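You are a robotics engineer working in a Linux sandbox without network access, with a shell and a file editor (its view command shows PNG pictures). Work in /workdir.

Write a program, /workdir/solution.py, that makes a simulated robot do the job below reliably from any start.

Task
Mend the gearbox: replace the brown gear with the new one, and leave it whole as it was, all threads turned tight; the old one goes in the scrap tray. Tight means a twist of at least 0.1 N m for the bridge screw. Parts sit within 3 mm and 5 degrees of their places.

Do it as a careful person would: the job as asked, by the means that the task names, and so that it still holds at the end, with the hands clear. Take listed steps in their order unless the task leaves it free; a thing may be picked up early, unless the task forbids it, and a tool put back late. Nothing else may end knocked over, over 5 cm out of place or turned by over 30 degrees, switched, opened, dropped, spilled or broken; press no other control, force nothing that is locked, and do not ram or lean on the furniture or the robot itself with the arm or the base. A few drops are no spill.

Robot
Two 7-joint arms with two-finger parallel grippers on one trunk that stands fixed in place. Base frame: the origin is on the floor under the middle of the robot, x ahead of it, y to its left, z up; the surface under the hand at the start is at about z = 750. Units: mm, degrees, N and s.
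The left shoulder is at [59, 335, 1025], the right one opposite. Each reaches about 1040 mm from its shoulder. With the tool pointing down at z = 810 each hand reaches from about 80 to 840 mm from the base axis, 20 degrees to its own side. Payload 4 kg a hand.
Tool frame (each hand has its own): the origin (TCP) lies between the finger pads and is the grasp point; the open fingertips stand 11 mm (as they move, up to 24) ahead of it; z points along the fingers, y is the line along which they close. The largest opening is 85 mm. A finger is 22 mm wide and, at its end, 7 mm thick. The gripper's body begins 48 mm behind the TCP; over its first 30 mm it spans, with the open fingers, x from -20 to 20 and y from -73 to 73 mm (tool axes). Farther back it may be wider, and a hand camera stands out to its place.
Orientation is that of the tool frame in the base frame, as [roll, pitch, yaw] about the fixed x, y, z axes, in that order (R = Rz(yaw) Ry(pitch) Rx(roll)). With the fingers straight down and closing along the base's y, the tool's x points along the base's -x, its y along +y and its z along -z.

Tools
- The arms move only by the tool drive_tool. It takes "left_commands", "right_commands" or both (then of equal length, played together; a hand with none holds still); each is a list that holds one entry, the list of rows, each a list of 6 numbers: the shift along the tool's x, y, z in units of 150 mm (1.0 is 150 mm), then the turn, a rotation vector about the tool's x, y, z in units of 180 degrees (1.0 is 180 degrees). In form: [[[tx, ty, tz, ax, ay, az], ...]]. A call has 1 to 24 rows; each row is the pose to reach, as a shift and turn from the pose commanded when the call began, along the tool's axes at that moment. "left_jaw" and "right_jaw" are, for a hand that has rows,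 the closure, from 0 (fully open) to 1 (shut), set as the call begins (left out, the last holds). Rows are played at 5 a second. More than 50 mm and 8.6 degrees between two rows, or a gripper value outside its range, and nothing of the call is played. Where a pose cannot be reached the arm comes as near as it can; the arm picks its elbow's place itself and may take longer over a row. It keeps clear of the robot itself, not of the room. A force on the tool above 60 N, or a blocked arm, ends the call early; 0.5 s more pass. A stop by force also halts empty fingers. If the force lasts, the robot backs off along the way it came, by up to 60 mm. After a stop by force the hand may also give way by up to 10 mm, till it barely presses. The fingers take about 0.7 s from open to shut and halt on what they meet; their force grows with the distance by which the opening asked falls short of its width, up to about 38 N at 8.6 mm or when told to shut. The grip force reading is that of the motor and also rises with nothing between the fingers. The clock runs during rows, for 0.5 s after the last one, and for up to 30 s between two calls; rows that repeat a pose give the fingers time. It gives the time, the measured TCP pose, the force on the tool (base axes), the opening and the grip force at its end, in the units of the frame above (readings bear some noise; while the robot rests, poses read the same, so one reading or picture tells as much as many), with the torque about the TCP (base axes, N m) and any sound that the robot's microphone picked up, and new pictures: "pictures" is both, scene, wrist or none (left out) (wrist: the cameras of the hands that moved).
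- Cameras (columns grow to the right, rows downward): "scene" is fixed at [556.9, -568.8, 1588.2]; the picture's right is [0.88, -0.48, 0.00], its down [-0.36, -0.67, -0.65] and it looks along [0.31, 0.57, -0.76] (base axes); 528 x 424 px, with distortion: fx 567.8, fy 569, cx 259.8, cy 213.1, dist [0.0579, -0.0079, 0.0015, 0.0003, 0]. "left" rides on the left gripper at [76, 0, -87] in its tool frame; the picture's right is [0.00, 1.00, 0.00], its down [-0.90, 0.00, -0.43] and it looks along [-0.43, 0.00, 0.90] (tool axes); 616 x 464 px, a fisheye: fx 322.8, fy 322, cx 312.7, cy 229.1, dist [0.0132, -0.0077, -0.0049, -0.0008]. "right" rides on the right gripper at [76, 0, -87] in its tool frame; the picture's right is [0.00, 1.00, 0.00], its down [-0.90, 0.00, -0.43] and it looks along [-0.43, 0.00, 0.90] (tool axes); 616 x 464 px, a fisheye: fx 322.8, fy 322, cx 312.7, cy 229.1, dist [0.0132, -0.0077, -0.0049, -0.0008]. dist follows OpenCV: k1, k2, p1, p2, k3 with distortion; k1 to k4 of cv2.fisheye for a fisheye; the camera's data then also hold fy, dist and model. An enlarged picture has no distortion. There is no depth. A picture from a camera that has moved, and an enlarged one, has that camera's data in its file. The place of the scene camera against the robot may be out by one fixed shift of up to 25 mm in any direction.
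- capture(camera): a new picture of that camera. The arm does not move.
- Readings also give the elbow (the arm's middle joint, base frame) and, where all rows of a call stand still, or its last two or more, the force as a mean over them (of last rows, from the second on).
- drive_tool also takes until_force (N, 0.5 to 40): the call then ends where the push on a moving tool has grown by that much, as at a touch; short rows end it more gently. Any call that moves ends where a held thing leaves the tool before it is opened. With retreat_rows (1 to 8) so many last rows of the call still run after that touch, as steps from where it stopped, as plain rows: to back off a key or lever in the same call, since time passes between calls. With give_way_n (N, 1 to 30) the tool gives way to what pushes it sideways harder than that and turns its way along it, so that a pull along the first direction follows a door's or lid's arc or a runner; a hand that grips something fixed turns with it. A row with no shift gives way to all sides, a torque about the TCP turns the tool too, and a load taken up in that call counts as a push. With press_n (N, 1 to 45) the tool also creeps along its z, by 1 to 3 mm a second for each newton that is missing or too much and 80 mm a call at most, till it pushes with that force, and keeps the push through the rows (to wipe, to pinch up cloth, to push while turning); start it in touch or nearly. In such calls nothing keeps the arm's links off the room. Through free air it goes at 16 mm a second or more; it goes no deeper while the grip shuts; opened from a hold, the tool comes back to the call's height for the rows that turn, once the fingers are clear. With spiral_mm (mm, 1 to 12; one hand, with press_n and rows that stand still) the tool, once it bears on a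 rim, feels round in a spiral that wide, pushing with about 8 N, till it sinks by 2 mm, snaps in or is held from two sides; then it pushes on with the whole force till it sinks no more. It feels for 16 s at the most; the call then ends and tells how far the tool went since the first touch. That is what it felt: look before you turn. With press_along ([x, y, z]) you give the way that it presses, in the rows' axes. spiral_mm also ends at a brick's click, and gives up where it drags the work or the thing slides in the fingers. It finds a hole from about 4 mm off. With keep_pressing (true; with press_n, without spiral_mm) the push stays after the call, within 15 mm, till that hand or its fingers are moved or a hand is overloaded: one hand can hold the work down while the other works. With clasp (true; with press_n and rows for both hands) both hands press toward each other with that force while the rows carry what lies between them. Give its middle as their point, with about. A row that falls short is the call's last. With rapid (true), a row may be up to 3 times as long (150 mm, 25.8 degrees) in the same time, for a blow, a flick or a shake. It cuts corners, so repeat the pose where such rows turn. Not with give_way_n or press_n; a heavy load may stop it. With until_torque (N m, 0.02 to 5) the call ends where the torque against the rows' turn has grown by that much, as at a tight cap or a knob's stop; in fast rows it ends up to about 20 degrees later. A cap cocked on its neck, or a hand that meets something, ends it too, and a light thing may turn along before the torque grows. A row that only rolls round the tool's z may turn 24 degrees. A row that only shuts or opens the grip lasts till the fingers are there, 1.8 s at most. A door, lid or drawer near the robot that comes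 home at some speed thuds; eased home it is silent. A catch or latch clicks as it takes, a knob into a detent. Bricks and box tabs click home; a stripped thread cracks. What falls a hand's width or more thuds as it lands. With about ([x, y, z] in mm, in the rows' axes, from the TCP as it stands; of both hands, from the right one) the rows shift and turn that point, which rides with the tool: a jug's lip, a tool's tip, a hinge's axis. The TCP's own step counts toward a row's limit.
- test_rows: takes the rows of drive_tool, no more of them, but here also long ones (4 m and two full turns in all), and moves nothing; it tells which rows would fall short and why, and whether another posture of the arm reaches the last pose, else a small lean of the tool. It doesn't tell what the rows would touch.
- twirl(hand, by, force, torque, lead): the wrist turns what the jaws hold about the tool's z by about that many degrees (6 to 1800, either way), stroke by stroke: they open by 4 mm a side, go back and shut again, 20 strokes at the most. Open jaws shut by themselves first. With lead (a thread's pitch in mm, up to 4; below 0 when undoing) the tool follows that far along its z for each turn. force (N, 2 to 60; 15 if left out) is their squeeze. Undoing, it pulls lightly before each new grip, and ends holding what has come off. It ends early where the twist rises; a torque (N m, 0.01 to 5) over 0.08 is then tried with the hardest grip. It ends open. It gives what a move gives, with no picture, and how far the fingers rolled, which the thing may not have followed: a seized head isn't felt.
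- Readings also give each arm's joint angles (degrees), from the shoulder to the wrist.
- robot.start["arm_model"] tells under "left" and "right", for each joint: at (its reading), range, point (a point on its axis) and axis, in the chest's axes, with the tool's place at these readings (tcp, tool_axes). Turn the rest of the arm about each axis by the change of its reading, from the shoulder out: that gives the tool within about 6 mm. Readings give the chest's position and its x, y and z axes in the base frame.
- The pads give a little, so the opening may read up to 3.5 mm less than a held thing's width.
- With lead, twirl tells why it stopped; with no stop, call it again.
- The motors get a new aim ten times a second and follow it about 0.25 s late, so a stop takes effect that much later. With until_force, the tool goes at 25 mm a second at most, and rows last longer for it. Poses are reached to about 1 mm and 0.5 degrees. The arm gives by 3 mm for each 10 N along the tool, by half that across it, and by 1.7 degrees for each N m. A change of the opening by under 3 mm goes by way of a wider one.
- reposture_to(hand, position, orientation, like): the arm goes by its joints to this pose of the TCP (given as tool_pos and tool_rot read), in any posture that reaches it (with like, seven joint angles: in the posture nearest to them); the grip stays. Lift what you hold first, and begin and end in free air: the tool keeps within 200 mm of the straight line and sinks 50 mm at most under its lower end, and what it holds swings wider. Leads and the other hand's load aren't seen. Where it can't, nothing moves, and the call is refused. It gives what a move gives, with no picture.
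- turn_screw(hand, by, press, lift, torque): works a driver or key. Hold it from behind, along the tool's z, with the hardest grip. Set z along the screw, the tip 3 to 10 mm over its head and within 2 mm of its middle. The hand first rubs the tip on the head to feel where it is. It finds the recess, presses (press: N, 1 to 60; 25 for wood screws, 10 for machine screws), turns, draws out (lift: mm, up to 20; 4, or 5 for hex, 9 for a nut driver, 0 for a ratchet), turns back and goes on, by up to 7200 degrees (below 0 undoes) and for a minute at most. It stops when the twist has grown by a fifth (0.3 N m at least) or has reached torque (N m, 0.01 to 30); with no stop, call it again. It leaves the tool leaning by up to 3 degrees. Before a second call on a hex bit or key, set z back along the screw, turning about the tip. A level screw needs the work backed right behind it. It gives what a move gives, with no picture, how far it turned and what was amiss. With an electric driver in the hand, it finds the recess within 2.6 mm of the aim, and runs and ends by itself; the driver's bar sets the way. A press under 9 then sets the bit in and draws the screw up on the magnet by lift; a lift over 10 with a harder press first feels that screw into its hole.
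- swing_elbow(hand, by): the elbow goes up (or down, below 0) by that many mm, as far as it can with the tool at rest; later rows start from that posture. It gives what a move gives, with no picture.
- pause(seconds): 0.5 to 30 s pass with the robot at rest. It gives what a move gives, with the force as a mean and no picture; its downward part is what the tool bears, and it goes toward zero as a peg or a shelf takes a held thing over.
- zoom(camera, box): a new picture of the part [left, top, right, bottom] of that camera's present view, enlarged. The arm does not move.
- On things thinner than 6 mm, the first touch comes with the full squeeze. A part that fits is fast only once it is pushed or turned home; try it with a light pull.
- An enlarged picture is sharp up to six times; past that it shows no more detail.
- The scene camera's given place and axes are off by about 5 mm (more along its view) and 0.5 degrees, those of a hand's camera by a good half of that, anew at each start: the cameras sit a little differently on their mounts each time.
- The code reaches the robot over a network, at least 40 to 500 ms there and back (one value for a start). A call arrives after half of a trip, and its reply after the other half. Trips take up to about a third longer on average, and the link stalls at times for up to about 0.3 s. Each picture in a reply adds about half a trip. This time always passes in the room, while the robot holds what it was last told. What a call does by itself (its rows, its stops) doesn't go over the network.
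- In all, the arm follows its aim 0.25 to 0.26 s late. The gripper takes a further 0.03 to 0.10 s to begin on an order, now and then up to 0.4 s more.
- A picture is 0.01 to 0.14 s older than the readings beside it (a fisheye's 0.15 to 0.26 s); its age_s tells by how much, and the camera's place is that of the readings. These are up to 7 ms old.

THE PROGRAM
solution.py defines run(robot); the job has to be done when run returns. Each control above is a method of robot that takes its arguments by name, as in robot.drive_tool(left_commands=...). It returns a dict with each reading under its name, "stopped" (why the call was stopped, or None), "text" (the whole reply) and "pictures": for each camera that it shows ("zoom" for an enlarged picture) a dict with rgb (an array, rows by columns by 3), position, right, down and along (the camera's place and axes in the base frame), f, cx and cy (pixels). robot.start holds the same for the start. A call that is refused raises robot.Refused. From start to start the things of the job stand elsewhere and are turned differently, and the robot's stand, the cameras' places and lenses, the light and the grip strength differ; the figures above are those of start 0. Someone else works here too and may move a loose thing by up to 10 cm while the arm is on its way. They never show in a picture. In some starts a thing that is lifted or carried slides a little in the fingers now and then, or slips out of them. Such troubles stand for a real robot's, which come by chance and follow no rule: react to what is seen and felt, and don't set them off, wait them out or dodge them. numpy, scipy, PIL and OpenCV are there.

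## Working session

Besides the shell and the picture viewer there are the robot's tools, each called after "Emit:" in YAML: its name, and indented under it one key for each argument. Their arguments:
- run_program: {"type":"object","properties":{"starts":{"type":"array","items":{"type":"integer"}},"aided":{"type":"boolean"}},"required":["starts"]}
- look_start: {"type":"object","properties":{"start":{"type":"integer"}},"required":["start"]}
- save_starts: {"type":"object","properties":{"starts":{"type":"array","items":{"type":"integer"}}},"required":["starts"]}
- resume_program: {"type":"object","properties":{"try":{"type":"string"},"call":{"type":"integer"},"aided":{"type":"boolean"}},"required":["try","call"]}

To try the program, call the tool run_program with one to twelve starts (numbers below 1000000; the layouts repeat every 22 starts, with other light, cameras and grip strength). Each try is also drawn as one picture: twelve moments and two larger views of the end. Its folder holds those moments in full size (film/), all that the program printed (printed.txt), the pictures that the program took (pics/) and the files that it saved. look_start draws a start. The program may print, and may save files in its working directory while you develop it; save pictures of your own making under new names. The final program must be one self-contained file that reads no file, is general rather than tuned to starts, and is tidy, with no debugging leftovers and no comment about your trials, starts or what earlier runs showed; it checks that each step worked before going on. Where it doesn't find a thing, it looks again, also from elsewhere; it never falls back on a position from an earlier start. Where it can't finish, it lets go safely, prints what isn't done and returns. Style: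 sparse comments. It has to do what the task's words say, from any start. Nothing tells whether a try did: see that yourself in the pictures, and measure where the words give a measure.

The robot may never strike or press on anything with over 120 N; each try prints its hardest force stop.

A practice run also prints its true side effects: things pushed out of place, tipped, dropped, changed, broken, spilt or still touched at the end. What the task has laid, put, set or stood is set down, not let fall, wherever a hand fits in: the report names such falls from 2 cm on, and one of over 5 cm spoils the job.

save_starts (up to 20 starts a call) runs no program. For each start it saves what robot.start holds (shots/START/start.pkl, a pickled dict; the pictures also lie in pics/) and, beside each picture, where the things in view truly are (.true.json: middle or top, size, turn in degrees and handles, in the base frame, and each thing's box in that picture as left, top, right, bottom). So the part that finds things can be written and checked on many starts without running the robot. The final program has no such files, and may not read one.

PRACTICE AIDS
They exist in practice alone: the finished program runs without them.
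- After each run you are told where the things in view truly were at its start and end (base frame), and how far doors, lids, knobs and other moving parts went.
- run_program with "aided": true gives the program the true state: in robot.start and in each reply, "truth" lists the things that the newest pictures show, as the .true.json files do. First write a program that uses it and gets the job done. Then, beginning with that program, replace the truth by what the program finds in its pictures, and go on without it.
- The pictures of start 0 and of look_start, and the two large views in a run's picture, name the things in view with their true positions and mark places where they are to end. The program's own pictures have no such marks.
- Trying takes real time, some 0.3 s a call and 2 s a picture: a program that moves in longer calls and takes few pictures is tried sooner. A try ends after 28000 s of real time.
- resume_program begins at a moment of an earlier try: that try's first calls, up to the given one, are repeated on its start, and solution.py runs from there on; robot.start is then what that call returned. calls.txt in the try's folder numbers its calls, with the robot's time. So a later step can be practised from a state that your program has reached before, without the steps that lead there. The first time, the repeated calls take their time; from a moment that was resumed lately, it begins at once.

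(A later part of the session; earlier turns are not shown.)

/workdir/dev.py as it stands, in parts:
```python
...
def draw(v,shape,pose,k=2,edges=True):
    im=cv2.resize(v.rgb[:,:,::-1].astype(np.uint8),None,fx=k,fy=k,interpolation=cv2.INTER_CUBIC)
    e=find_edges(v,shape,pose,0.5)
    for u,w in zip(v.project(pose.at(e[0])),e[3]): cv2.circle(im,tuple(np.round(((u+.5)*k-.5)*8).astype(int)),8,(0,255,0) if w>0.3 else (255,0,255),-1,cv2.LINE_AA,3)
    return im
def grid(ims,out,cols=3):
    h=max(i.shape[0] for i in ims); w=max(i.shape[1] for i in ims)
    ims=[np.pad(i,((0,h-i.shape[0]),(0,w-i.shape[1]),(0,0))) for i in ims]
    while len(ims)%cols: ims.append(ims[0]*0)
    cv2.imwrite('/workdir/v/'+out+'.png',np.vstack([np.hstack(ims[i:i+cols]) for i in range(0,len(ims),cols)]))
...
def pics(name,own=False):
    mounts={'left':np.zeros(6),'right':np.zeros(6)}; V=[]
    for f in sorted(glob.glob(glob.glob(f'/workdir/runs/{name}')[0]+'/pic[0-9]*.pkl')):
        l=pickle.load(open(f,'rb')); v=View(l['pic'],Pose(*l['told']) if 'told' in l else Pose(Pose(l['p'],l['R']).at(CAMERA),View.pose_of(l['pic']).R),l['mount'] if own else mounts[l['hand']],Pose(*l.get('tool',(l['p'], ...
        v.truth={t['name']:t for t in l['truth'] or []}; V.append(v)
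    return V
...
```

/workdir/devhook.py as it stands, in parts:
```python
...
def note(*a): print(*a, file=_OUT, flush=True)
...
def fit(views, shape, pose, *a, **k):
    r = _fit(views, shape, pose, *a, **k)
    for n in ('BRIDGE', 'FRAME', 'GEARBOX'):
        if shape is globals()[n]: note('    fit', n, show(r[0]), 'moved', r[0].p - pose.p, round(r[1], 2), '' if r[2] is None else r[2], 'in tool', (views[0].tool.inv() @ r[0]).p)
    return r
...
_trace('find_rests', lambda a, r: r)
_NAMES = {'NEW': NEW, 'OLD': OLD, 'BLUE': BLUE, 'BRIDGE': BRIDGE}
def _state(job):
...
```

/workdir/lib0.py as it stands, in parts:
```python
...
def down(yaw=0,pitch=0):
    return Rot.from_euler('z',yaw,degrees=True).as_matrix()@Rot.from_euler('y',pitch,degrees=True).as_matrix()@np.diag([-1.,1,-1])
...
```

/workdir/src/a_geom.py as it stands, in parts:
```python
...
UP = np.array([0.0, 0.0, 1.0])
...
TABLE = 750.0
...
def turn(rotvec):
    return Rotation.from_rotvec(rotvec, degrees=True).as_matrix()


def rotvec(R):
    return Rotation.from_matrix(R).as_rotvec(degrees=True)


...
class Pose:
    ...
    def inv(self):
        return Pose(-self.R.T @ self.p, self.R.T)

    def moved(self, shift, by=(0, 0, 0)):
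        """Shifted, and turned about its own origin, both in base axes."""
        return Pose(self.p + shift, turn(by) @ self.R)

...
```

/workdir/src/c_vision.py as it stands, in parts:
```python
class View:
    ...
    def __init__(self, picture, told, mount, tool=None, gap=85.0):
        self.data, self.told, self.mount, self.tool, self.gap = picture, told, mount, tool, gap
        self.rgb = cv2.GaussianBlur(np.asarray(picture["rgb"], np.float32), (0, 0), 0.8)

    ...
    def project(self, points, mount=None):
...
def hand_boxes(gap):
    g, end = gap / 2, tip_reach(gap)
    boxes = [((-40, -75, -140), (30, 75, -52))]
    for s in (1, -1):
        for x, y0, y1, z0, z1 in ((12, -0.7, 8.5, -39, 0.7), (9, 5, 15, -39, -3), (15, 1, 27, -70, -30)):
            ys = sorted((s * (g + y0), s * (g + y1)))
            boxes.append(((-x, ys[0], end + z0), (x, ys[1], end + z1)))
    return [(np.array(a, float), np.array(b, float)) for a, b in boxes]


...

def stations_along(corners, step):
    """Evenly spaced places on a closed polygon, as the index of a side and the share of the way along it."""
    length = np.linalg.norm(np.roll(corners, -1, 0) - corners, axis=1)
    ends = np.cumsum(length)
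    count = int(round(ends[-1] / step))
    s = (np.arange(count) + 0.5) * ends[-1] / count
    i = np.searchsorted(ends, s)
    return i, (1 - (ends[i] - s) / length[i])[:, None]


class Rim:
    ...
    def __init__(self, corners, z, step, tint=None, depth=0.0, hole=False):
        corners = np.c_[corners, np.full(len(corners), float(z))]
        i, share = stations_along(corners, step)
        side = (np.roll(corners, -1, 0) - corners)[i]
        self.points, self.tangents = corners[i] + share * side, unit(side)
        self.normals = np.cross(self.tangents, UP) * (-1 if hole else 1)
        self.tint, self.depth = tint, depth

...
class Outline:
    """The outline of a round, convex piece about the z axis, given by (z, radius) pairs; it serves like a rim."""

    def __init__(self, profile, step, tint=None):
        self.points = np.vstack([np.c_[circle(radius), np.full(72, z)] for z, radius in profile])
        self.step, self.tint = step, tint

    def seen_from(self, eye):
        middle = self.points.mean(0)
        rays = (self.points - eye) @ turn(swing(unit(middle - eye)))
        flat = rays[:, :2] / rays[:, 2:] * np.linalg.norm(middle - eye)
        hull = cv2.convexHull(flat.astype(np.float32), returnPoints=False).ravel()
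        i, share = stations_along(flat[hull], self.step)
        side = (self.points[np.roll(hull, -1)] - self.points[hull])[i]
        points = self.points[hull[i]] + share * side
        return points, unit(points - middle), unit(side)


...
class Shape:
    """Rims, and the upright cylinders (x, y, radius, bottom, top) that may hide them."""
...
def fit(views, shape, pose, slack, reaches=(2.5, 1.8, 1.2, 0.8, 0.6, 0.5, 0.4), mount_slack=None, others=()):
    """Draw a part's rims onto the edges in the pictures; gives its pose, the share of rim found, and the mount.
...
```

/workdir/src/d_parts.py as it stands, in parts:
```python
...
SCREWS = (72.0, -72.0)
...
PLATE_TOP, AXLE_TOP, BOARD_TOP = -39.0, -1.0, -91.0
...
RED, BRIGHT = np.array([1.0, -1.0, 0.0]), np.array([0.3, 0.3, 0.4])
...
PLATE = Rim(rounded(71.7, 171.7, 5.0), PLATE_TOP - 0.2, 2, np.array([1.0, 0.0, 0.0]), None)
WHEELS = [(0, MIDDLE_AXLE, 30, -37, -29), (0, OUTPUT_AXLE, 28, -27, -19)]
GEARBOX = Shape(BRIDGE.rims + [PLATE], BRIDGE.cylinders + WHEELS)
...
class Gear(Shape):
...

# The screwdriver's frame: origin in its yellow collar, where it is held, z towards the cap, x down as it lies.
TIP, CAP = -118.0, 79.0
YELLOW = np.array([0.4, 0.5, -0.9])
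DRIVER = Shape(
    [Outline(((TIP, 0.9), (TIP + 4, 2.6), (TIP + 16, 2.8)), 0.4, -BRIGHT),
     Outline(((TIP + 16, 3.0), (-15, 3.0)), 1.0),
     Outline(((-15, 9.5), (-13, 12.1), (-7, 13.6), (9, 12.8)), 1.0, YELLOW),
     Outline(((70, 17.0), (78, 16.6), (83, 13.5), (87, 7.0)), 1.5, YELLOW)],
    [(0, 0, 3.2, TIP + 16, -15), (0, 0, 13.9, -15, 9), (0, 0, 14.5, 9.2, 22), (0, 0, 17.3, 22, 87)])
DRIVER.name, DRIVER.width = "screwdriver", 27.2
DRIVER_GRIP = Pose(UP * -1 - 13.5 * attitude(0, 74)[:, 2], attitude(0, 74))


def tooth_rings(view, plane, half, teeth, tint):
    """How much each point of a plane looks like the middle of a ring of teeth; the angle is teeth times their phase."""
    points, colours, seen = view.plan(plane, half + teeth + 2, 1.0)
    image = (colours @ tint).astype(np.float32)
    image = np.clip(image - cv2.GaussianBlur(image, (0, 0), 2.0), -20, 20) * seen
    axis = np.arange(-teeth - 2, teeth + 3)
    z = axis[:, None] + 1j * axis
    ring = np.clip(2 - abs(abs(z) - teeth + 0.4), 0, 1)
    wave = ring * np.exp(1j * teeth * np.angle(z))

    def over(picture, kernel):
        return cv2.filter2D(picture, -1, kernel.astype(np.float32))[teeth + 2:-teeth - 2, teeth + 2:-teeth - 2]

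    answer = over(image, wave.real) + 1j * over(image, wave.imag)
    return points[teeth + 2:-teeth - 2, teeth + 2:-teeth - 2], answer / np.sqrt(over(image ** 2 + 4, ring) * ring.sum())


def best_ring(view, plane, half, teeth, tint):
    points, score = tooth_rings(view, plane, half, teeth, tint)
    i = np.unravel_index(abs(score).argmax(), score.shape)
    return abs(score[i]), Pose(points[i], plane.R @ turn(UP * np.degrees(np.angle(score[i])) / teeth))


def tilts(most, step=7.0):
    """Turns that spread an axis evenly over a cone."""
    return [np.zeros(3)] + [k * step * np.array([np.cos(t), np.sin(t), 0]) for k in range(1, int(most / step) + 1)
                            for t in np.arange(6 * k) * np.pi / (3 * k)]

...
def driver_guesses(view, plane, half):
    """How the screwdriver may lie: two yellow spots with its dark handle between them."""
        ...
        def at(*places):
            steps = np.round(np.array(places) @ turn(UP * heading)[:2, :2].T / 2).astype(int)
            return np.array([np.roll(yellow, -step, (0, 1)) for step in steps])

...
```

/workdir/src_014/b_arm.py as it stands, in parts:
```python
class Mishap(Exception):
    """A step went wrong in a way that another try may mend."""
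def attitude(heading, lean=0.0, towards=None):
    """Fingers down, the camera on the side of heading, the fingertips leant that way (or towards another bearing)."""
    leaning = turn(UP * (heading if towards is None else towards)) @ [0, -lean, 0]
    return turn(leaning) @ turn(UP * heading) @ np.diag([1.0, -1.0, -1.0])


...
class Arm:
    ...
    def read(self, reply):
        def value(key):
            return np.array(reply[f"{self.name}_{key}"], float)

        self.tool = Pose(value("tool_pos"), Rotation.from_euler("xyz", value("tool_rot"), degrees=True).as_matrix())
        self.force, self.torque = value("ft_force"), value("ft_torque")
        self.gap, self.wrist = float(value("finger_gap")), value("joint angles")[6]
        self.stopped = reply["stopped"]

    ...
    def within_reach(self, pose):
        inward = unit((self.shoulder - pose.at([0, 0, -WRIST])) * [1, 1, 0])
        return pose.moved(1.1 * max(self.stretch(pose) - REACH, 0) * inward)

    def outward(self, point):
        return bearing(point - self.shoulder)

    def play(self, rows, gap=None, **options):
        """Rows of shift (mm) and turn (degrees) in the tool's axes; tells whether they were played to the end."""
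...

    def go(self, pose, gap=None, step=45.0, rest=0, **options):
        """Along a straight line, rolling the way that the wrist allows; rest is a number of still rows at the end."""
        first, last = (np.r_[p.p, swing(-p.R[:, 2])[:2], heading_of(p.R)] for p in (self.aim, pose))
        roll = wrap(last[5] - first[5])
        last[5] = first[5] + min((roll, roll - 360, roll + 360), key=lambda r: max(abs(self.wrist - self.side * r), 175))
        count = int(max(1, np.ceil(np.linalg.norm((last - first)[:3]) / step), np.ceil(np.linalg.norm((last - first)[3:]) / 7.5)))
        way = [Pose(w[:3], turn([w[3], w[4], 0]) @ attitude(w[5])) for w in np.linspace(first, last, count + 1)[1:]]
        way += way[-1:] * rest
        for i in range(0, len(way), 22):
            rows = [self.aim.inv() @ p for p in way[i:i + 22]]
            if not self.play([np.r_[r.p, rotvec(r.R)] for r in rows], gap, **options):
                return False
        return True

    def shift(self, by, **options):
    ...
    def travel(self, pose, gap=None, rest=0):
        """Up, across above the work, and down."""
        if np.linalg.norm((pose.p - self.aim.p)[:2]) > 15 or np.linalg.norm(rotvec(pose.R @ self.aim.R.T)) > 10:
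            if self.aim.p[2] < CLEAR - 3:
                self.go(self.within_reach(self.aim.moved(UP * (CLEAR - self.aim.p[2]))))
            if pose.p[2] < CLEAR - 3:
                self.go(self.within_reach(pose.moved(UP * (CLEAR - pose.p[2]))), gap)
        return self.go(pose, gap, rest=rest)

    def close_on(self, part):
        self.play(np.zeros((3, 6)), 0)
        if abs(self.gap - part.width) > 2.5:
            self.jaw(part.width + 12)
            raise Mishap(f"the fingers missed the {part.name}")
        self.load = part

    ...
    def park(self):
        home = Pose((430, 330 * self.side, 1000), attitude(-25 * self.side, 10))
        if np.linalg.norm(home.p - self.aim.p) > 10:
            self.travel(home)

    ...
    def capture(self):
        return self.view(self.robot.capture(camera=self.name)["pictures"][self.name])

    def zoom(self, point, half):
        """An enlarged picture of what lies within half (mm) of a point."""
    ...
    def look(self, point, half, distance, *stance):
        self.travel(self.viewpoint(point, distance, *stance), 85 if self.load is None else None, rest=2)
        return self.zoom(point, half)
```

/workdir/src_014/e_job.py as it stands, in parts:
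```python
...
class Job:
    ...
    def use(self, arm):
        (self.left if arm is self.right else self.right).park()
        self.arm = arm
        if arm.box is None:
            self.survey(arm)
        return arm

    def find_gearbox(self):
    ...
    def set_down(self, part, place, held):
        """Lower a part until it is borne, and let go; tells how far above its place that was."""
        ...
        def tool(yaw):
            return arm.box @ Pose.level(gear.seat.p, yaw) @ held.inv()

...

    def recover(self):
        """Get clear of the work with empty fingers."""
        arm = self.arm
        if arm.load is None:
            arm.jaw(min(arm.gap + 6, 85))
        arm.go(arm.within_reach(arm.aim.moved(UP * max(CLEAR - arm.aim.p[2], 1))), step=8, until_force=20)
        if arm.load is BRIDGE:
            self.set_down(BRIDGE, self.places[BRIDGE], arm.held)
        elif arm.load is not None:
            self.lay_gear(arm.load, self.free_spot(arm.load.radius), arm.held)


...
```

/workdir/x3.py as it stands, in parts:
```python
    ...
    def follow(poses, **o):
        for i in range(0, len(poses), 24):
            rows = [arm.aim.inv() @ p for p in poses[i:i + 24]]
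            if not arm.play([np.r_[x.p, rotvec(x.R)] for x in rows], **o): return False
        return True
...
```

View /workdir/v/a.png

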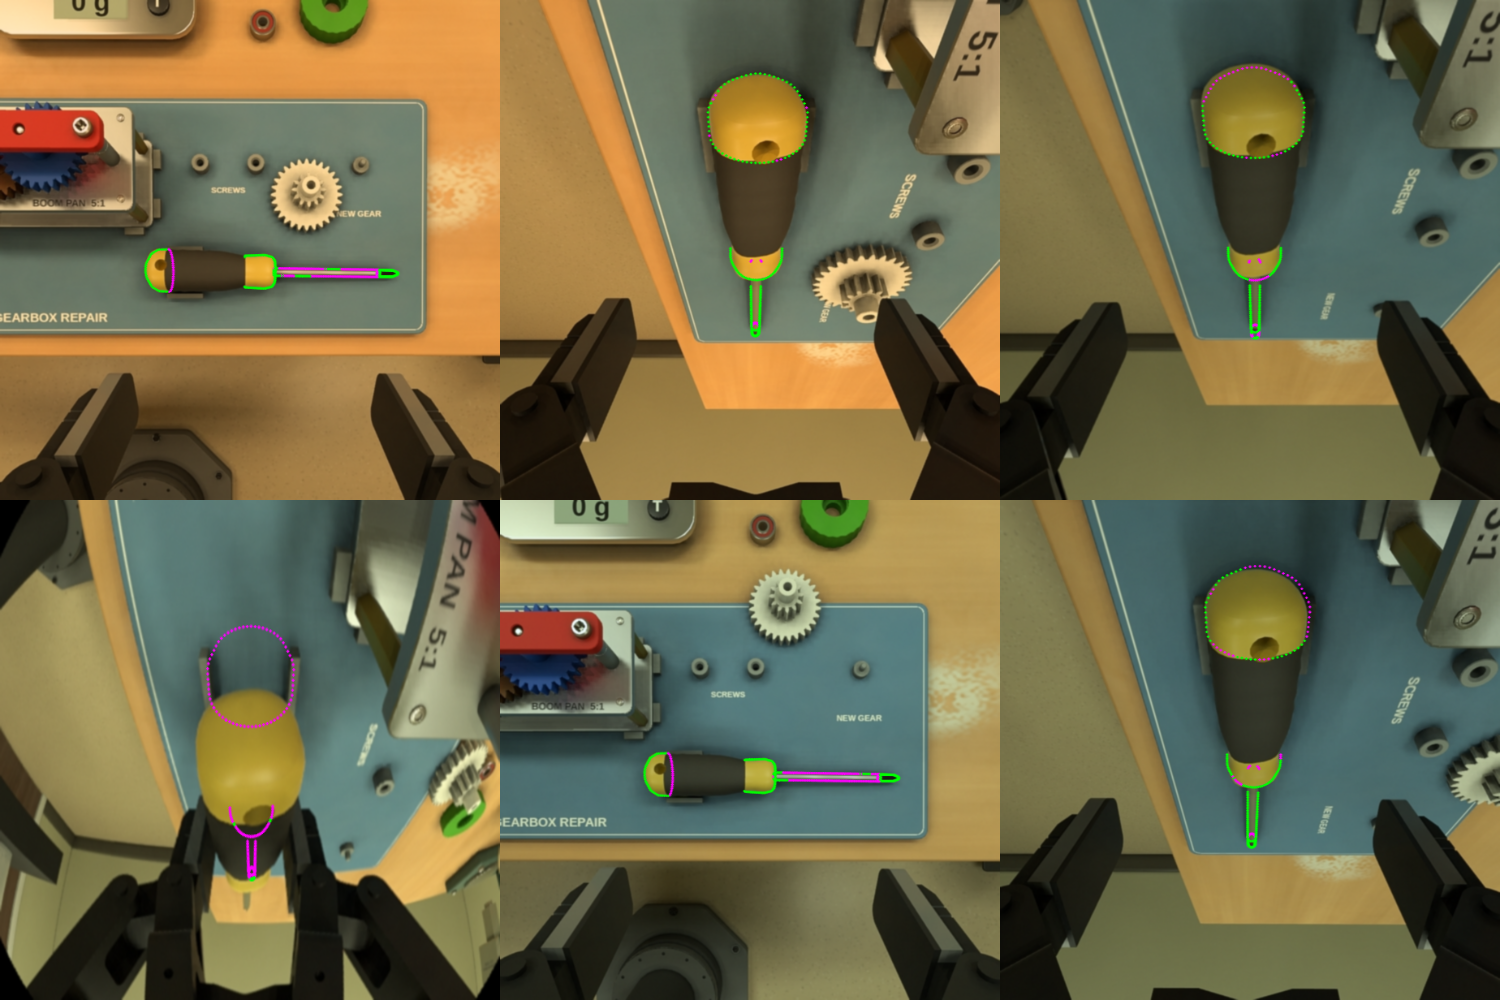

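```bash
cd /workdir && python - <<'E'
def sub(path, old, new, n=1):
    s=open(path).read(); assert s.count(old)>=1, (path, old); assert n!=1 or s.count(old)==1, (path, old, s.count(old)); open(path,'w').write(s.replace(old,new))
v='src/c_vision.py'
sub(v,'''def stations_along(corners, step):''','''def stations_along(corners, step=None, count=None):''')
sub(v,'''    count = int(round(ends[-1] / step))
''','''    count = count or int(round(ends[-1] / step))
''')
sub(v,'''    def __init__(self, profile, step, tint=None):''','''    def __init__(self, profile, tint=None):''')
sub(v,'''        self.step, self.tint = step, tint
''','''        self.tint = tint
''')
sub(v,'stations_along(flat[hull], self.step)','stations_along(flat[hull], count=60)')
d='src/d_parts.py'
sub(d,', 0.4, -BRIGHT)',', -BRIGHT)'); sub(d,'(-15, 3.0)), 1.0)','(-15, 3.0)))'); sub(d,'1.0, YELLOW)','YELLOW)'); sub(d,'1.5, YELLOW)','YELLOW)')
E
cat > t9.py <<'E'
exec(open('dev.py').read())
COARSE, FINE = (6, 5, 4, 3, 2, 1.5, 1, 0.7, 0.5, 0.4), (2.5, 1.8, 1.2, 0.8, 0.6, 0.5, 0.4)
ims=[]
def crop(v,p):
    u=(v.project(p.at(UP*-60))*2).astype(int); return draw(v,DRIVER,p,2)[max(u[1]-250,0):u[1]+250,u[0]-200:u[0]+200]
for name in ('020_start4','020_start3'):
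    V=pics(name,True); Z=[v for v in V[5:] if v.rgb.shape[0]==v.rgb.shape[1]]
    for v in (Z[1],Z[6]):
        g=v.tool@DRIVER_GRIP.inv()
        p,s,_=fit([v],DRIVER,g,(1.5,1.5,1.5,3,3,3),COARSE); h=v.tool.inv()@p
        print(name,h.p,h.at(UP*TIP),round(s,2),(g.inv()@p).p,(g.inv()@p).at(UP*TIP)); ims.append(crop(v,p))
for name,a in (('019_start20',7),('019_start9',11)):
    V=pics(name,True); held=Pose([-130.13,0.15,81.52],[[0,.46,.888],[1,0,0],[0,.888,-.46]])@Pose(UP*118)
    for k,v in enumerate(V[a:a+9]):
        g=v.tool@held
        p,s,_=fit([v],DRIVER,g,(1.5,1.5,1.5,3,3,3),COARSE); h=v.tool.inv()@p
        print(name,h.p,h.at(UP*TIP),round(s,2))
        if k in (1,3): ims.append(crop(v,p))
grid(ims,'a',4)
E
python t9.py
```

```text
020_start4 [ 1.04 -0.28 13.15] [-112.71   -1.53   44.62] 0.55 [-0.05  0.28  0.1 ] [  -1.16    1.54 -117.92]
020_start4 [ 1.94 -0.06 14.07] [-111.71   -1.11   45.88] 0.62 [1.08 0.06 0.71] [   0.33    1.11 -117.31]
020_start3 [ 1.64 -0.11 13.79] [-111.82   -0.23   46.09] 0.53 [0.73 0.11 0.5 ] [   0.51    0.23 -117.47]
020_start3 [ 1.27 -0.2  13.43] [-112.14    0.28   46.01] 0.51 [0.28 0.19 0.24] [   0.35   -0.29 -117.76]
019_start20 [-24.86   0.54  27.2 ] [-128.98    2.56   82.65] 0.39
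019_start20 [-25.45   0.25  27.  ] [-129.14    3.11   83.26] 0.33
019_start20 [-25.47   0.78  26.92] [-130.68    0.95   80.38] 0.35
019_start20 [-25.63   0.62  26.7 ] [-129.55    2.79   82.57] 0.37
019_start20 [-25.68   0.7   26.78] [-129.92    0.91   82.1 ] 0.27
019_start20 [-25.03   1.08  27.47] [-131.42    0.87   78.51] 0.34
019_start20 [-24.77   1.46  27.78] [-130.24    2.18   80.7 ] 0.36
019_start20 [-25.44   0.79  27.04] [-130.43    0.53   80.89] 0.36
019_start20 [-25.41   0.86  27.07] [-130.67   -0.55   80.41] 0.33
019_start9 [-24.84   0.37  27.87] [-129.34   -0.24   82.7 ] 0.23
019_start9 [-24.87   0.14  27.77] [-129.04    2.71   83.16] 0.25
019_start9 [-25.9   -0.4   26.36] [-130.2    -4.39   81.41] 0.31
019_start9 [-25.79  -0.6   26.52] [-129.83   -4.43   82.1 ] 0.29
019_start9 [-25.33  -0.4   27.1 ] [-130.42   -2.76   80.69] 0.2
019_start9 [-24.94  -0.16  27.59] [-131.18    1.6    78.93] 0.32
019_start9 [-25.26  -1.33  27.24] [-129.91   -3.7    81.72] 0.3
019_start9 [-25.53  -0.69  26.87] [-131.05   -1.59   79.69] 0.36
019_start9 [-24.89  -0.75  27.89] [-129.11   -4.5    83.12] 0.35
```

View /workdir/v/a.png

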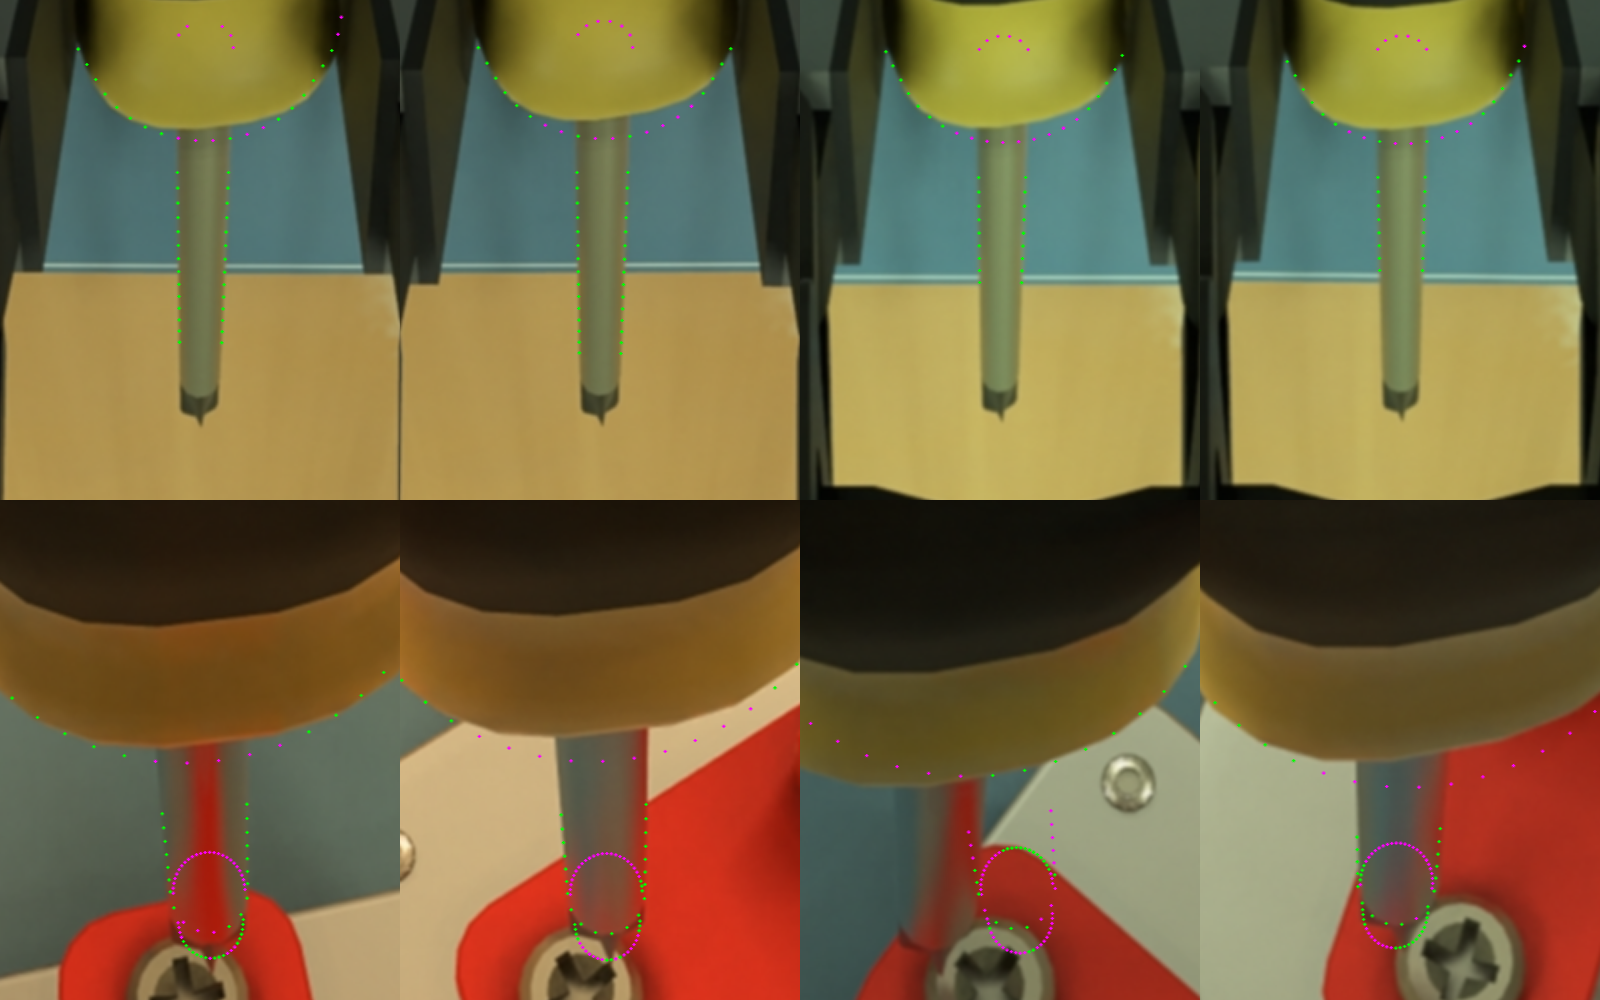

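```bash
cd /workdir && python - <<'E'
def sub(path, old, new, n=1):
    s=open(path).read(); assert s.count(old)>=1, (path, old); assert n!=1 or s.count(old)==1, (path, old, s.count(old)); open(path,'w').write(s.replace(old,new))
v='src/c_vision.py'
sub(v,'boxes = [((-40, -75, -140), (30, 75, -52))]','boxes = [((-40, -75, -140), (22, 75, -55))]')
d='src/d_parts.py'
s=open(d).read(); a=s.index('DRIVER = Shape('); b=s.index('DRIVER.name')
s=s[:a]+'''BIT = Shape([Outline(((TIP + 1, 0.8), (TIP + 6, 2.8), (TIP + 16, 2.8)), -BRIGHT), Outline(((TIP + 16, 3.0), (-15, 3.0)))],
            [(0, 0, 2.7, TIP + 16.2, -15), (0, 0, 13.9, -14.8, 9), (0, 0, 14.5, 9.2, 22), (0, 0, 17.3, 22, 87)])
DRIVER = Shape(BIT.rims + [Outline(((-15, 9.5), (-13, 12.1), (-7, 13.6), (9, 12.8)), YELLOW),
                           Outline(((70, 17.0), (78, 16.6), (83, 13.5), (87, 7.0)), YELLOW)], BIT.cylinders)
'''+s[b:]
s=s.replace('''WHEELS = [''','''HEAD = Shape([Outline(((0, 5.4), (3, 5.4), (4, 4.4)), -RED)])
WHEELS = [''')
open(d,'w').write(s)
b='src/b_arm.py'
sub(b,'''        self.gap, self.wrist = float(value("finger_gap")), value("joint angles")[6]
''','''        self.gap, self.joints = float(value("finger_gap")), value("joint angles")
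        self.wrist = self.joints[6]
''')
sub(b,'''        way += way[-1:] * rest
        for i in range(0, len(way), 22):
            rows = [self.aim.inv() @ p for p in way[i:i + 22]]
            if not self.play([np.r_[r.p, rotvec(r.R)] for r in rows], gap, **options):
                return False
        return True
''','''        return self.follow(way + way[-1:] * rest, gap, **options)

    def carry(self, place, step=30.0, per_row=6.0, rest=0, **options):
        """Move the load along a straight line, turning it about its own origin."""
        start = self.aim @ self.held
        shift, by = place.p - start.p, rotvec(place.R @ start.R.T)
        count = int(max(1, np.ceil(np.linalg.norm(shift) / step), np.ceil(np.linalg.norm(by) / per_row)))
        shares = np.r_[np.linspace(0, 1, count + 1)[1:], np.ones(rest)]
        return self.follow([start.moved(k * shift, k * by) @ self.held.inv() for k in shares], **options)

    def pitch(self, lean):
        """Change between fingers down and fingers ahead, high above the work, by the joints."""
        out = self.outward(self.aim.p)
        stand = np.r_[self.shoulder[:2], 1090] + turn(UP * out) @ [560, 0, 0]
        self.go(self.within_reach(self.aim.moved(UP * max(1000 - self.aim.p[2], 40))))
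        self.go(Pose(stand, attitude(out, 74 if self.level else 0)))
        self.aim = Pose(stand, attitude(out, lean))
        try:
            self.read(self.robot.reposture_to(
                hand=self.name, position=stand.tolist(), like=[out + 35 * self.side, 35, 0, 90, 0, 90 - 2 * lean, 0],
                orientation=Rotation.from_matrix(self.aim.R).as_euler("xyz", degrees=True).tolist()))
        except self.robot.Refused as refusal:
            self.aim = self.tool
            raise Mishap(str(refusal))

    @property
    def level(self):
        return self.aim.R[2, 2] > -0.45
''')
sub(b,'''    def go(self, pose''','''    def follow(self, way, gap=None, **options):
        for i in range(0, len(way), 24):
            rows = [self.aim.inv() @ p for p in way[i:i + 24]]
            if not self.play([np.r_[r.p, rotvec(r.R)] for r in rows], gap, **options):
                return False
        return True

    def go(self, pose''')
sub(b,'''        """Up, across above the work, and down."""
''','''        """Up, across above the work, and down."""
        if self.level:
            self.pitch(0)
''')
sub(b,'Pose((430, 330 * self.side, 1000), attitude(-25 * self.side, 10))','Pose((330, 480 * self.side, 1000), attitude(10 * self.side, 10))')
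e='src/e_job.py'
sub(e,'''    def recover(self):''','''    # The screwdriver

    def find_driver(self):
        arm = self.arm
        stations = [self.box.at([x, y, BOARD_TOP]) for x, y in ((-70, -170), (-50, 30), (60, -200), (100, 0), (0, 200))]
        for station in stations:
            view = arm.look(station, 170, 280, self.box.yaw, 25)
            fits = [fit([view], DRIVER, guess, (6, 6, 5, 2, 2, 6), COARSE)[:2]
                    for guess in driver_guesses(view, Pose(np.r_[station[:2], TABLE + 22]), 200)]
            pose, share = max(fits, key=lambda f: f[1])
            if share > 0.25:
                return pose, view
        raise Mishap("the screwdriver is not in sight")

    def pick_driver(self):
        heads = [self.box.at([0, y, 0]) for y in SCREWS]
        arm = self.use(min((self.left, self.right), key=lambda a: max(abs(np.linalg.norm((h - a.shoulder)[:2]) - 680) for h in heads)))
        pose, view = self.find_driver()
        arm.travel((pose @ DRIVER_GRIP).moved(UP * 60), 85, rest=2)
        close = arm.zoom(pose.p, 110)
        again, share, _ = fit([close], DRIVER, pose, (4, 4, 2, 1, 1, 3), COARSE)
        if share < 0.3:
            raise Mishap("the screwdriver has moved")
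        pose = fit([view, close], DRIVER, again, (2, 2, 4, 1, 1, 1), FINE)[0]
        self.places.setdefault(DRIVER, pose)
        arm.go((pose @ DRIVER_GRIP).moved(UP * 30), DRIVER.width + 14)
        arm.go(pose @ DRIVER_GRIP, step=3, until_force=5)
        arm.close_on(DRIVER)
        arm.held = arm.tool.inv() @ pose
        arm.shift(UP * 30, step=8)

    def over_screw(self, y, heading):
        """Measure the bit against the bare board, then the head; gives the driver's pose with its tip on the head."""
        arm = self.arm
        head = arm.box.at([0, y, 4])
        arm.carry(Pose.level(arm.box.at([-85, y, 30 - TIP]), heading), rest=2)
        view = arm.zoom((arm.tool @ arm.held).at(UP * (TIP + 35)), 40)
        pose, share, _ = fit([view], BIT, view.tool @ arm.held, (0.7, 0.7, 0.3, 3, 3, 0), COARSE)
        if share < 0.3:
            raise Mishap("the screwdriver's tip is not seen")
        arm.held = view.tool.inv() @ pose
        arm.carry(Pose.level(head + UP * (25 - TIP), heading), rest=2)
        view = arm.zoom(head, 40)
        pose, share, _ = fit([view], HEAD, arm.box @ Pose((0, y, 0)), (2, 2, 0, 0, 0, 0), (4, 3) + FINE,
                             others=[(DRIVER, view.tool @ arm.held)])
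        if share < 0.3:
            raise Mishap("the screw's head is not seen")
        return Pose.level(pose.at(UP * (4 - TIP)), heading)

    def recover(self):''')
E
cat > x5.py <<'E'
def _exp(job):
    job.find_gearbox(); job.pick_driver(); arm = job.arm; r = arm.robot
    arm.pitch(74); note('Q', arm.joints)
    def tr(tag):
        rep = r.capture(camera=arm.name); T = rep['truth']
        note('TR', tag, 'z %.1f' % ((arm.tool @ arm.held).p[2] - place.p[2]), 'psi %.0f' % ((arm.tool @ arm.held).yaw - out), 'F', arm.force, 'T', arm.torque, arm.gap, [(t['name'][-6:], t['centre'][2], t['yaw'], t['tilt']) for t in T if 'screw' in t['name'] or 'frame' in t['name']])
    for y in SCREWS:
        out = arm.outward(arm.box.at([0, y, 0]))
        place = job.over_screw(y, out + 55); note('Q', arm.joints)
        arm.carry(place.moved(UP * 4), step=8, rest=3); arm.zoom(place.at(UP * TIP), 40)
        arm.carry(place.moved(UP * -8), step=0.8, until_force=4); tr('touch')
        press = dict(press_n=8, press_along=(arm.aim.R.T @ -UP).tolist())
        arm.play(np.zeros((3, 6)), **press); tr('press'); arm.zoom(place.at(UP * TIP), 40)
        for k in range(11):
            now = arm.aim @ arm.held
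            ok = arm.carry(Pose.level(np.r_[place.p[:2], now.p[2]], now.yaw - 10), per_row=2.5, until_torque=0.4, **press); tr('sweep' if ok else 'STOP')
            if not ok: break
        note('Q', arm.joints)
        now = arm.aim @ arm.held
        arm.carry(now.moved(0, UP * 3)); tr('back')
        for k in range(4):
            arm.carry((arm.aim @ arm.held).moved(UP * 2), rest=3); tr('lift')
        arm.carry((arm.aim @ arm.held).moved(UP * 25), rest=2); tr('up')
    job.set_down(DRIVER, job.places[DRIVER], arm.held)
    arm.park()
Job.steps = lambda job: [('exp', lambda: _exp(job))]
Job.recover = lambda job: 1 / 0
E
sed -i "s/for n in ('BRIDGE', 'FRAME', 'GEARBOX'):/for n in ('BRIDGE', 'FRAME', 'GEARBOX', 'DRIVER', 'BIT', 'HEAD'):/; s/'BRIDGE': BRIDGE}/'BRIDGE': BRIDGE, 'DRIVER': DRIVER}/" devhook.py; ./build.sh devhook.py x5.py
```

```text
(no output)
```

Emit:
run_program:
  starts: [9,4,20,3]
  aided: true

```text
start 9: the program ran to its end; ended at 176 s after 130 calls; force stops 0; side effects: none; picture: runs/021_start9/film.png
truly, at the start (base frame, mm): new gear middle [791.0, -95.0, 770.0], turned 6.0 degrees; blue output gear middle [696.0, 44.0, 832.0], turned 3.0 degrees; red bearing bridge middle [696.0, 78.0, 852.0], turned -90.0 degrees; bridge screw middle [696.0, 150.0, 844.0], turned -90.0 degrees; bridge screw middle [696.0, 6.0, 844.0], turned -90.0 degrees; brown gear middle [696.0, 82.0, 827.0], turned 84.0 degrees; drive scrap top [690.0, 342.0, 762.0], turned -90.0 degrees; scrap tray middle [690.0, 342.0, 770.0], turned -90.0 degrees; yellow cross screwdriver middle [622.0, -110.0, 773.0], turned -90.0 degrees; gearbox frame middle [696.0, 78.0, 803.0], turned -90.0 degrees; repair board middle [670.0, 80.0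, 759.0], turned -90.0 degrees; thumb nut middle [850.0, 460.0, 764.0], turned -63.0 degrees; clamp plate middle [850.0, 460.0, 762.0], turned -63.0 degrees
truly, at the end (base frame, mm): new gear middle [791.0, -95.0, 770.0], turned 6.0 degrees; blue output gear middle [696.0, 44.0, 832.0], turned 3.0 degrees; red bearing bridge middle [696.0, 78.0, 852.0], turned -90.0 degrees; bridge screw middle [696.0, 150.0, 844.0], turned -128.0 degrees; bridge screw middle [696.0, 6.0, 844.0], turned -126.0 degrees; brown gear middle [696.0, 82.0, 827.0], turned 83.0 degrees; drive scrap top [690.0, 342.0, 762.0], turned -90.0 degrees; scrap tray middle [690.0, 342.0, 770.0], turned -90.0 degrees
truly, parts that move: parts scale tare button slides from 0 (shut) to 2 (open) mm: -0 at the start, -0 to -0 on the way, -0 at the end; tight bore of the green idler wheel slides from 0 (shut) to 5 (open) mm: 0 at the start, 0 to 0 on the way, 0 at the end

start 4: the program ran to its end; ended at 178 s after 131 calls; force stops 0; side effects: none; picture: runs/021_start4/film.png
truly, at the start (base frame, mm): new gear middle [663.0, -268.0, 773.0], turned -57.0 degrees; blue output gear middle [596.0, -106.0, 832.0], turned 3.0 degrees; red bearing bridge middle [596.0, -72.0, 852.0], turned -90.0 degrees; bridge screw middle [596.0, 0.0, 844.0], turned -90.0 degrees; bridge screw middle [596.0, -144.0, 844.0], turned -90.0 degrees; brown gear middle [596.0, -68.0, 827.0], turned 84.0 degrees; drive scrap top [590.0, 192.0, 762.0], turned -90.0 degrees; yellow cross screwdriver middle [522.0, -260.0, 773.0], turned -90.0 degrees; gearbox frame middle [596.0, -72.0, 803.0], turned -90.0 degrees; repair board middle [570.0, -70.0, 759.0], turned -90.0 degrees; scrap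 tray middle [590.0, 192.0, 770.0], turned -90.0 degrees; ball bearing middle [735.0, -250.0, 753.0], turned -90.0 degrees; tight bore of the green idler wheel middle [750.0, -310.0, 758.0], slid to 0.0 (shut 0.0, open 5.0); green idler wheel middle [750.0, -310.0, 756.0], turned -90.0 degrees; parts scale tare button middle [739.0, -165.0, 769.0], slid to -0.0 (shut 0.0, open 2.0)
truly, at the end (base frame, mm): new gear middle [663.0, -268.0, 773.0], turned -57.0 degrees; blue output gear middle [595.0, -106.0, 832.0], turned 3.0 degrees; red bearing bridge middle [596.0, -72.0, 852.0], turned -90.0 degrees; bridge screw middle [596.0, -1.0, 844.0], turned -160.0 degrees; bridge screw middle [595.0, -145.0, 844.0], turned -157.0 degrees; brown gear middle [596.0, -68.0, 827.0], turned 83.0 degrees; drive scrap top [590.0, 192.0, 762.0], turned -90.0 degrees; yellow cross screwdriver middle [518.0, -259.0, 774.0], turned -90.0 degrees
truly, parts that move: tight bore of the green idler wheel slides from 0 (shut) to 5 (open) mm: 0 at the start, 0 to 0 on the way, 0 at the end; parts scale tare button slides from 0 (shut) to 2 (open) mm: -0 at the start, -0 to -0 on the way, -0 at the end

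start 20: the program ran to its end; ended at 55 s after 24 calls; force stops 0; side effects: drive driver on the floor; picture: runs/021_start20/film.png
truly, at the start (base frame, mm): new gear middle [686.0, -336.0, 773.0], turned 0.0 degrees; blue output gear middle [696.0, -156.0, 832.0], turned 3.0 degrees; red bearing bridge middle [696.0, -122.0, 852.0], turned -90.0 degrees; bridge screw middle [696.0, -50.0, 844.0], turned -90.0 degrees; bridge screw middle [696.0, -194.0, 844.0], turned -90.0 degrees; brown gear middle [696.0, -118.0, 827.0], turned 84.0 degrees; drive scrap top [690.0, 142.0, 762.0], turned -90.0 degrees; yellow cross screwdriver middle [622.0, -310.0, 773.0], turned -90.0 degrees; scrap tray middle [690.0, 142.0, 770.0], turned -90.0 degrees; gearbox frame middle [696.0, -122.0, 803.0], turned -90.0 degrees; repair board middle [670.0, -120.0, 759.0], turned -90.0 degrees
truly, at the end (base frame, mm): new gear middle [686.0, -336.0, 773.0], turned 0.0 degrees; blue output gear middle [696.0, -156.0, 832.0], turned 3.0 degrees; red bearing bridge middle [696.0, -122.0, 852.0], turned -90.0 degrees; bridge screw middle [696.0, -50.0, 844.0], turned -90.0 degrees; bridge screw middle [696.0, -194.0, 844.0], turned -90.0 degrees; brown gear middle [696.0, -118.0, 827.0], turned 84.0 degrees; drive scrap top [690.0, 142.0, 762.0], turned -90.0 degrees; gearbox frame middle [696.0, -122.0, 803.0], turned -90.0 degrees; yellow cross screwdriver middle [579.0, 68.0, 794.0], turned -70.0 degrees; repair board middle [670.0, -120.0, 759.0], turned -90.0 degrees; scrap tray middle [690.0, 142.0, 770.0], turned -90.0 degrees; parts scale tare button middle [839.0, -215.0, 769.0], slid to -0.0 (shut 0.0, open 2.0); parts tray middle [875.0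, 65.0, 760.0], turned -90.0 degrees; parts scale middle [925.0, -160.0, 759.0], turned -90.0 degrees; ball bearing middle [835.0, -300.0, 753.0], turned -90.0 degrees
truly, parts that move: parts scale tare button slides from 0 (shut) to 2 (open) mm: -0 at the start, -0 to -0 on the way, -0 at the end; tight bore of the green idler wheel slides from 0 (shut) to 5 (open) mm: 0 at the start, 0 to 0 on the way, 0 at the end
Could not exp: the screwdriver slipped out of the fingers
ERR ZeroDivisionError('division by zero')

start 3: the program ran to its end; ended at 58 s after 27 calls; force stops 0; side effects: drive driver is still touched; picture: runs/021_start3/film.png
truly, at the start (base frame, mm): new gear middle [768.0, -271.0, 773.0], turned 95.0 degrees; blue output gear middle [696.0, -56.0, 832.0], turned 3.0 degrees; red bearing bridge middle [696.0, -22.0, 852.0], turned -90.0 degrees; bridge screw middle [696.0, 50.0, 844.0], turned -90.0 degrees; bridge screw middle [696.0, -94.0, 844.0], turned -90.0 degrees; brown gear middle [696.0, -18.0, 827.0], turned 84.0 degrees; drive scrap top [690.0, 242.0, 762.0], turned -90.0 degrees; yellow cross screwdriver middle [622.0, -210.0, 773.0], turned -90.0 degrees; gearbox frame middle [696.0, -22.0, 803.0], turned -90.0 degrees
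truly, at the end (base frame, mm): new gear middle [768.0, -271.0, 773.0], turned 95.0 degrees; blue output gear middle [696.0, -56.0, 832.0], turned 3.0 degrees; red bearing bridge middle [696.0, -22.0, 852.0], turned -90.0 degrees; bridge screw middle [696.0, 50.0, 844.0], turned -90.0 degrees; bridge screw middle [696.0, -94.0, 844.0], turned -90.0 degrees; brown gear middle [696.0, -18.0, 827.0], turned 84.0 degrees; drive scrap top [690.0, 242.0, 762.0], turned -90.0 degrees; yellow cross screwdriver middle [695.0, 46.0, 981.0], turned -86.0 degrees; gearbox frame middle [696.0, -22.0, 803.0], turned -90.0 degrees; repair board middle [670.0, -20.0, 759.0], turned -90.0 degrees; scrap tray middle [690.0, 242.0, 770.0], turned -90.0 degrees; parts scale tare button middle [839.0, -115.0, 769.0], slid to -0.0 (shut 0.0, open 2.0); parts tray middle [875.0, 165.0, 760.0], turned -90.0 degrees; parts scale middle [925.0, -60.0, 759.0], turned -90.0 degrees; ball bearing middle [835.0, -200.0, 753.0], turned -90.0 degrees; green idler wheel middle [850.0, -260.0, 756.0], turned -90.0 degrees
truly, parts that move: parts scale tare button slides from 0 (shut) to 2 (open) mm: -0 at the start, -0 to -0 on the way, -0 at the end; tight bore of the green idler wheel slides from 0 (shut) to 5 (open) mm: 0 at the start, 0 to 0 on the way, 0 at the end
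Could not exp: the screw's head is not seen
ERR ZeroDivisionError('division by zero')
```

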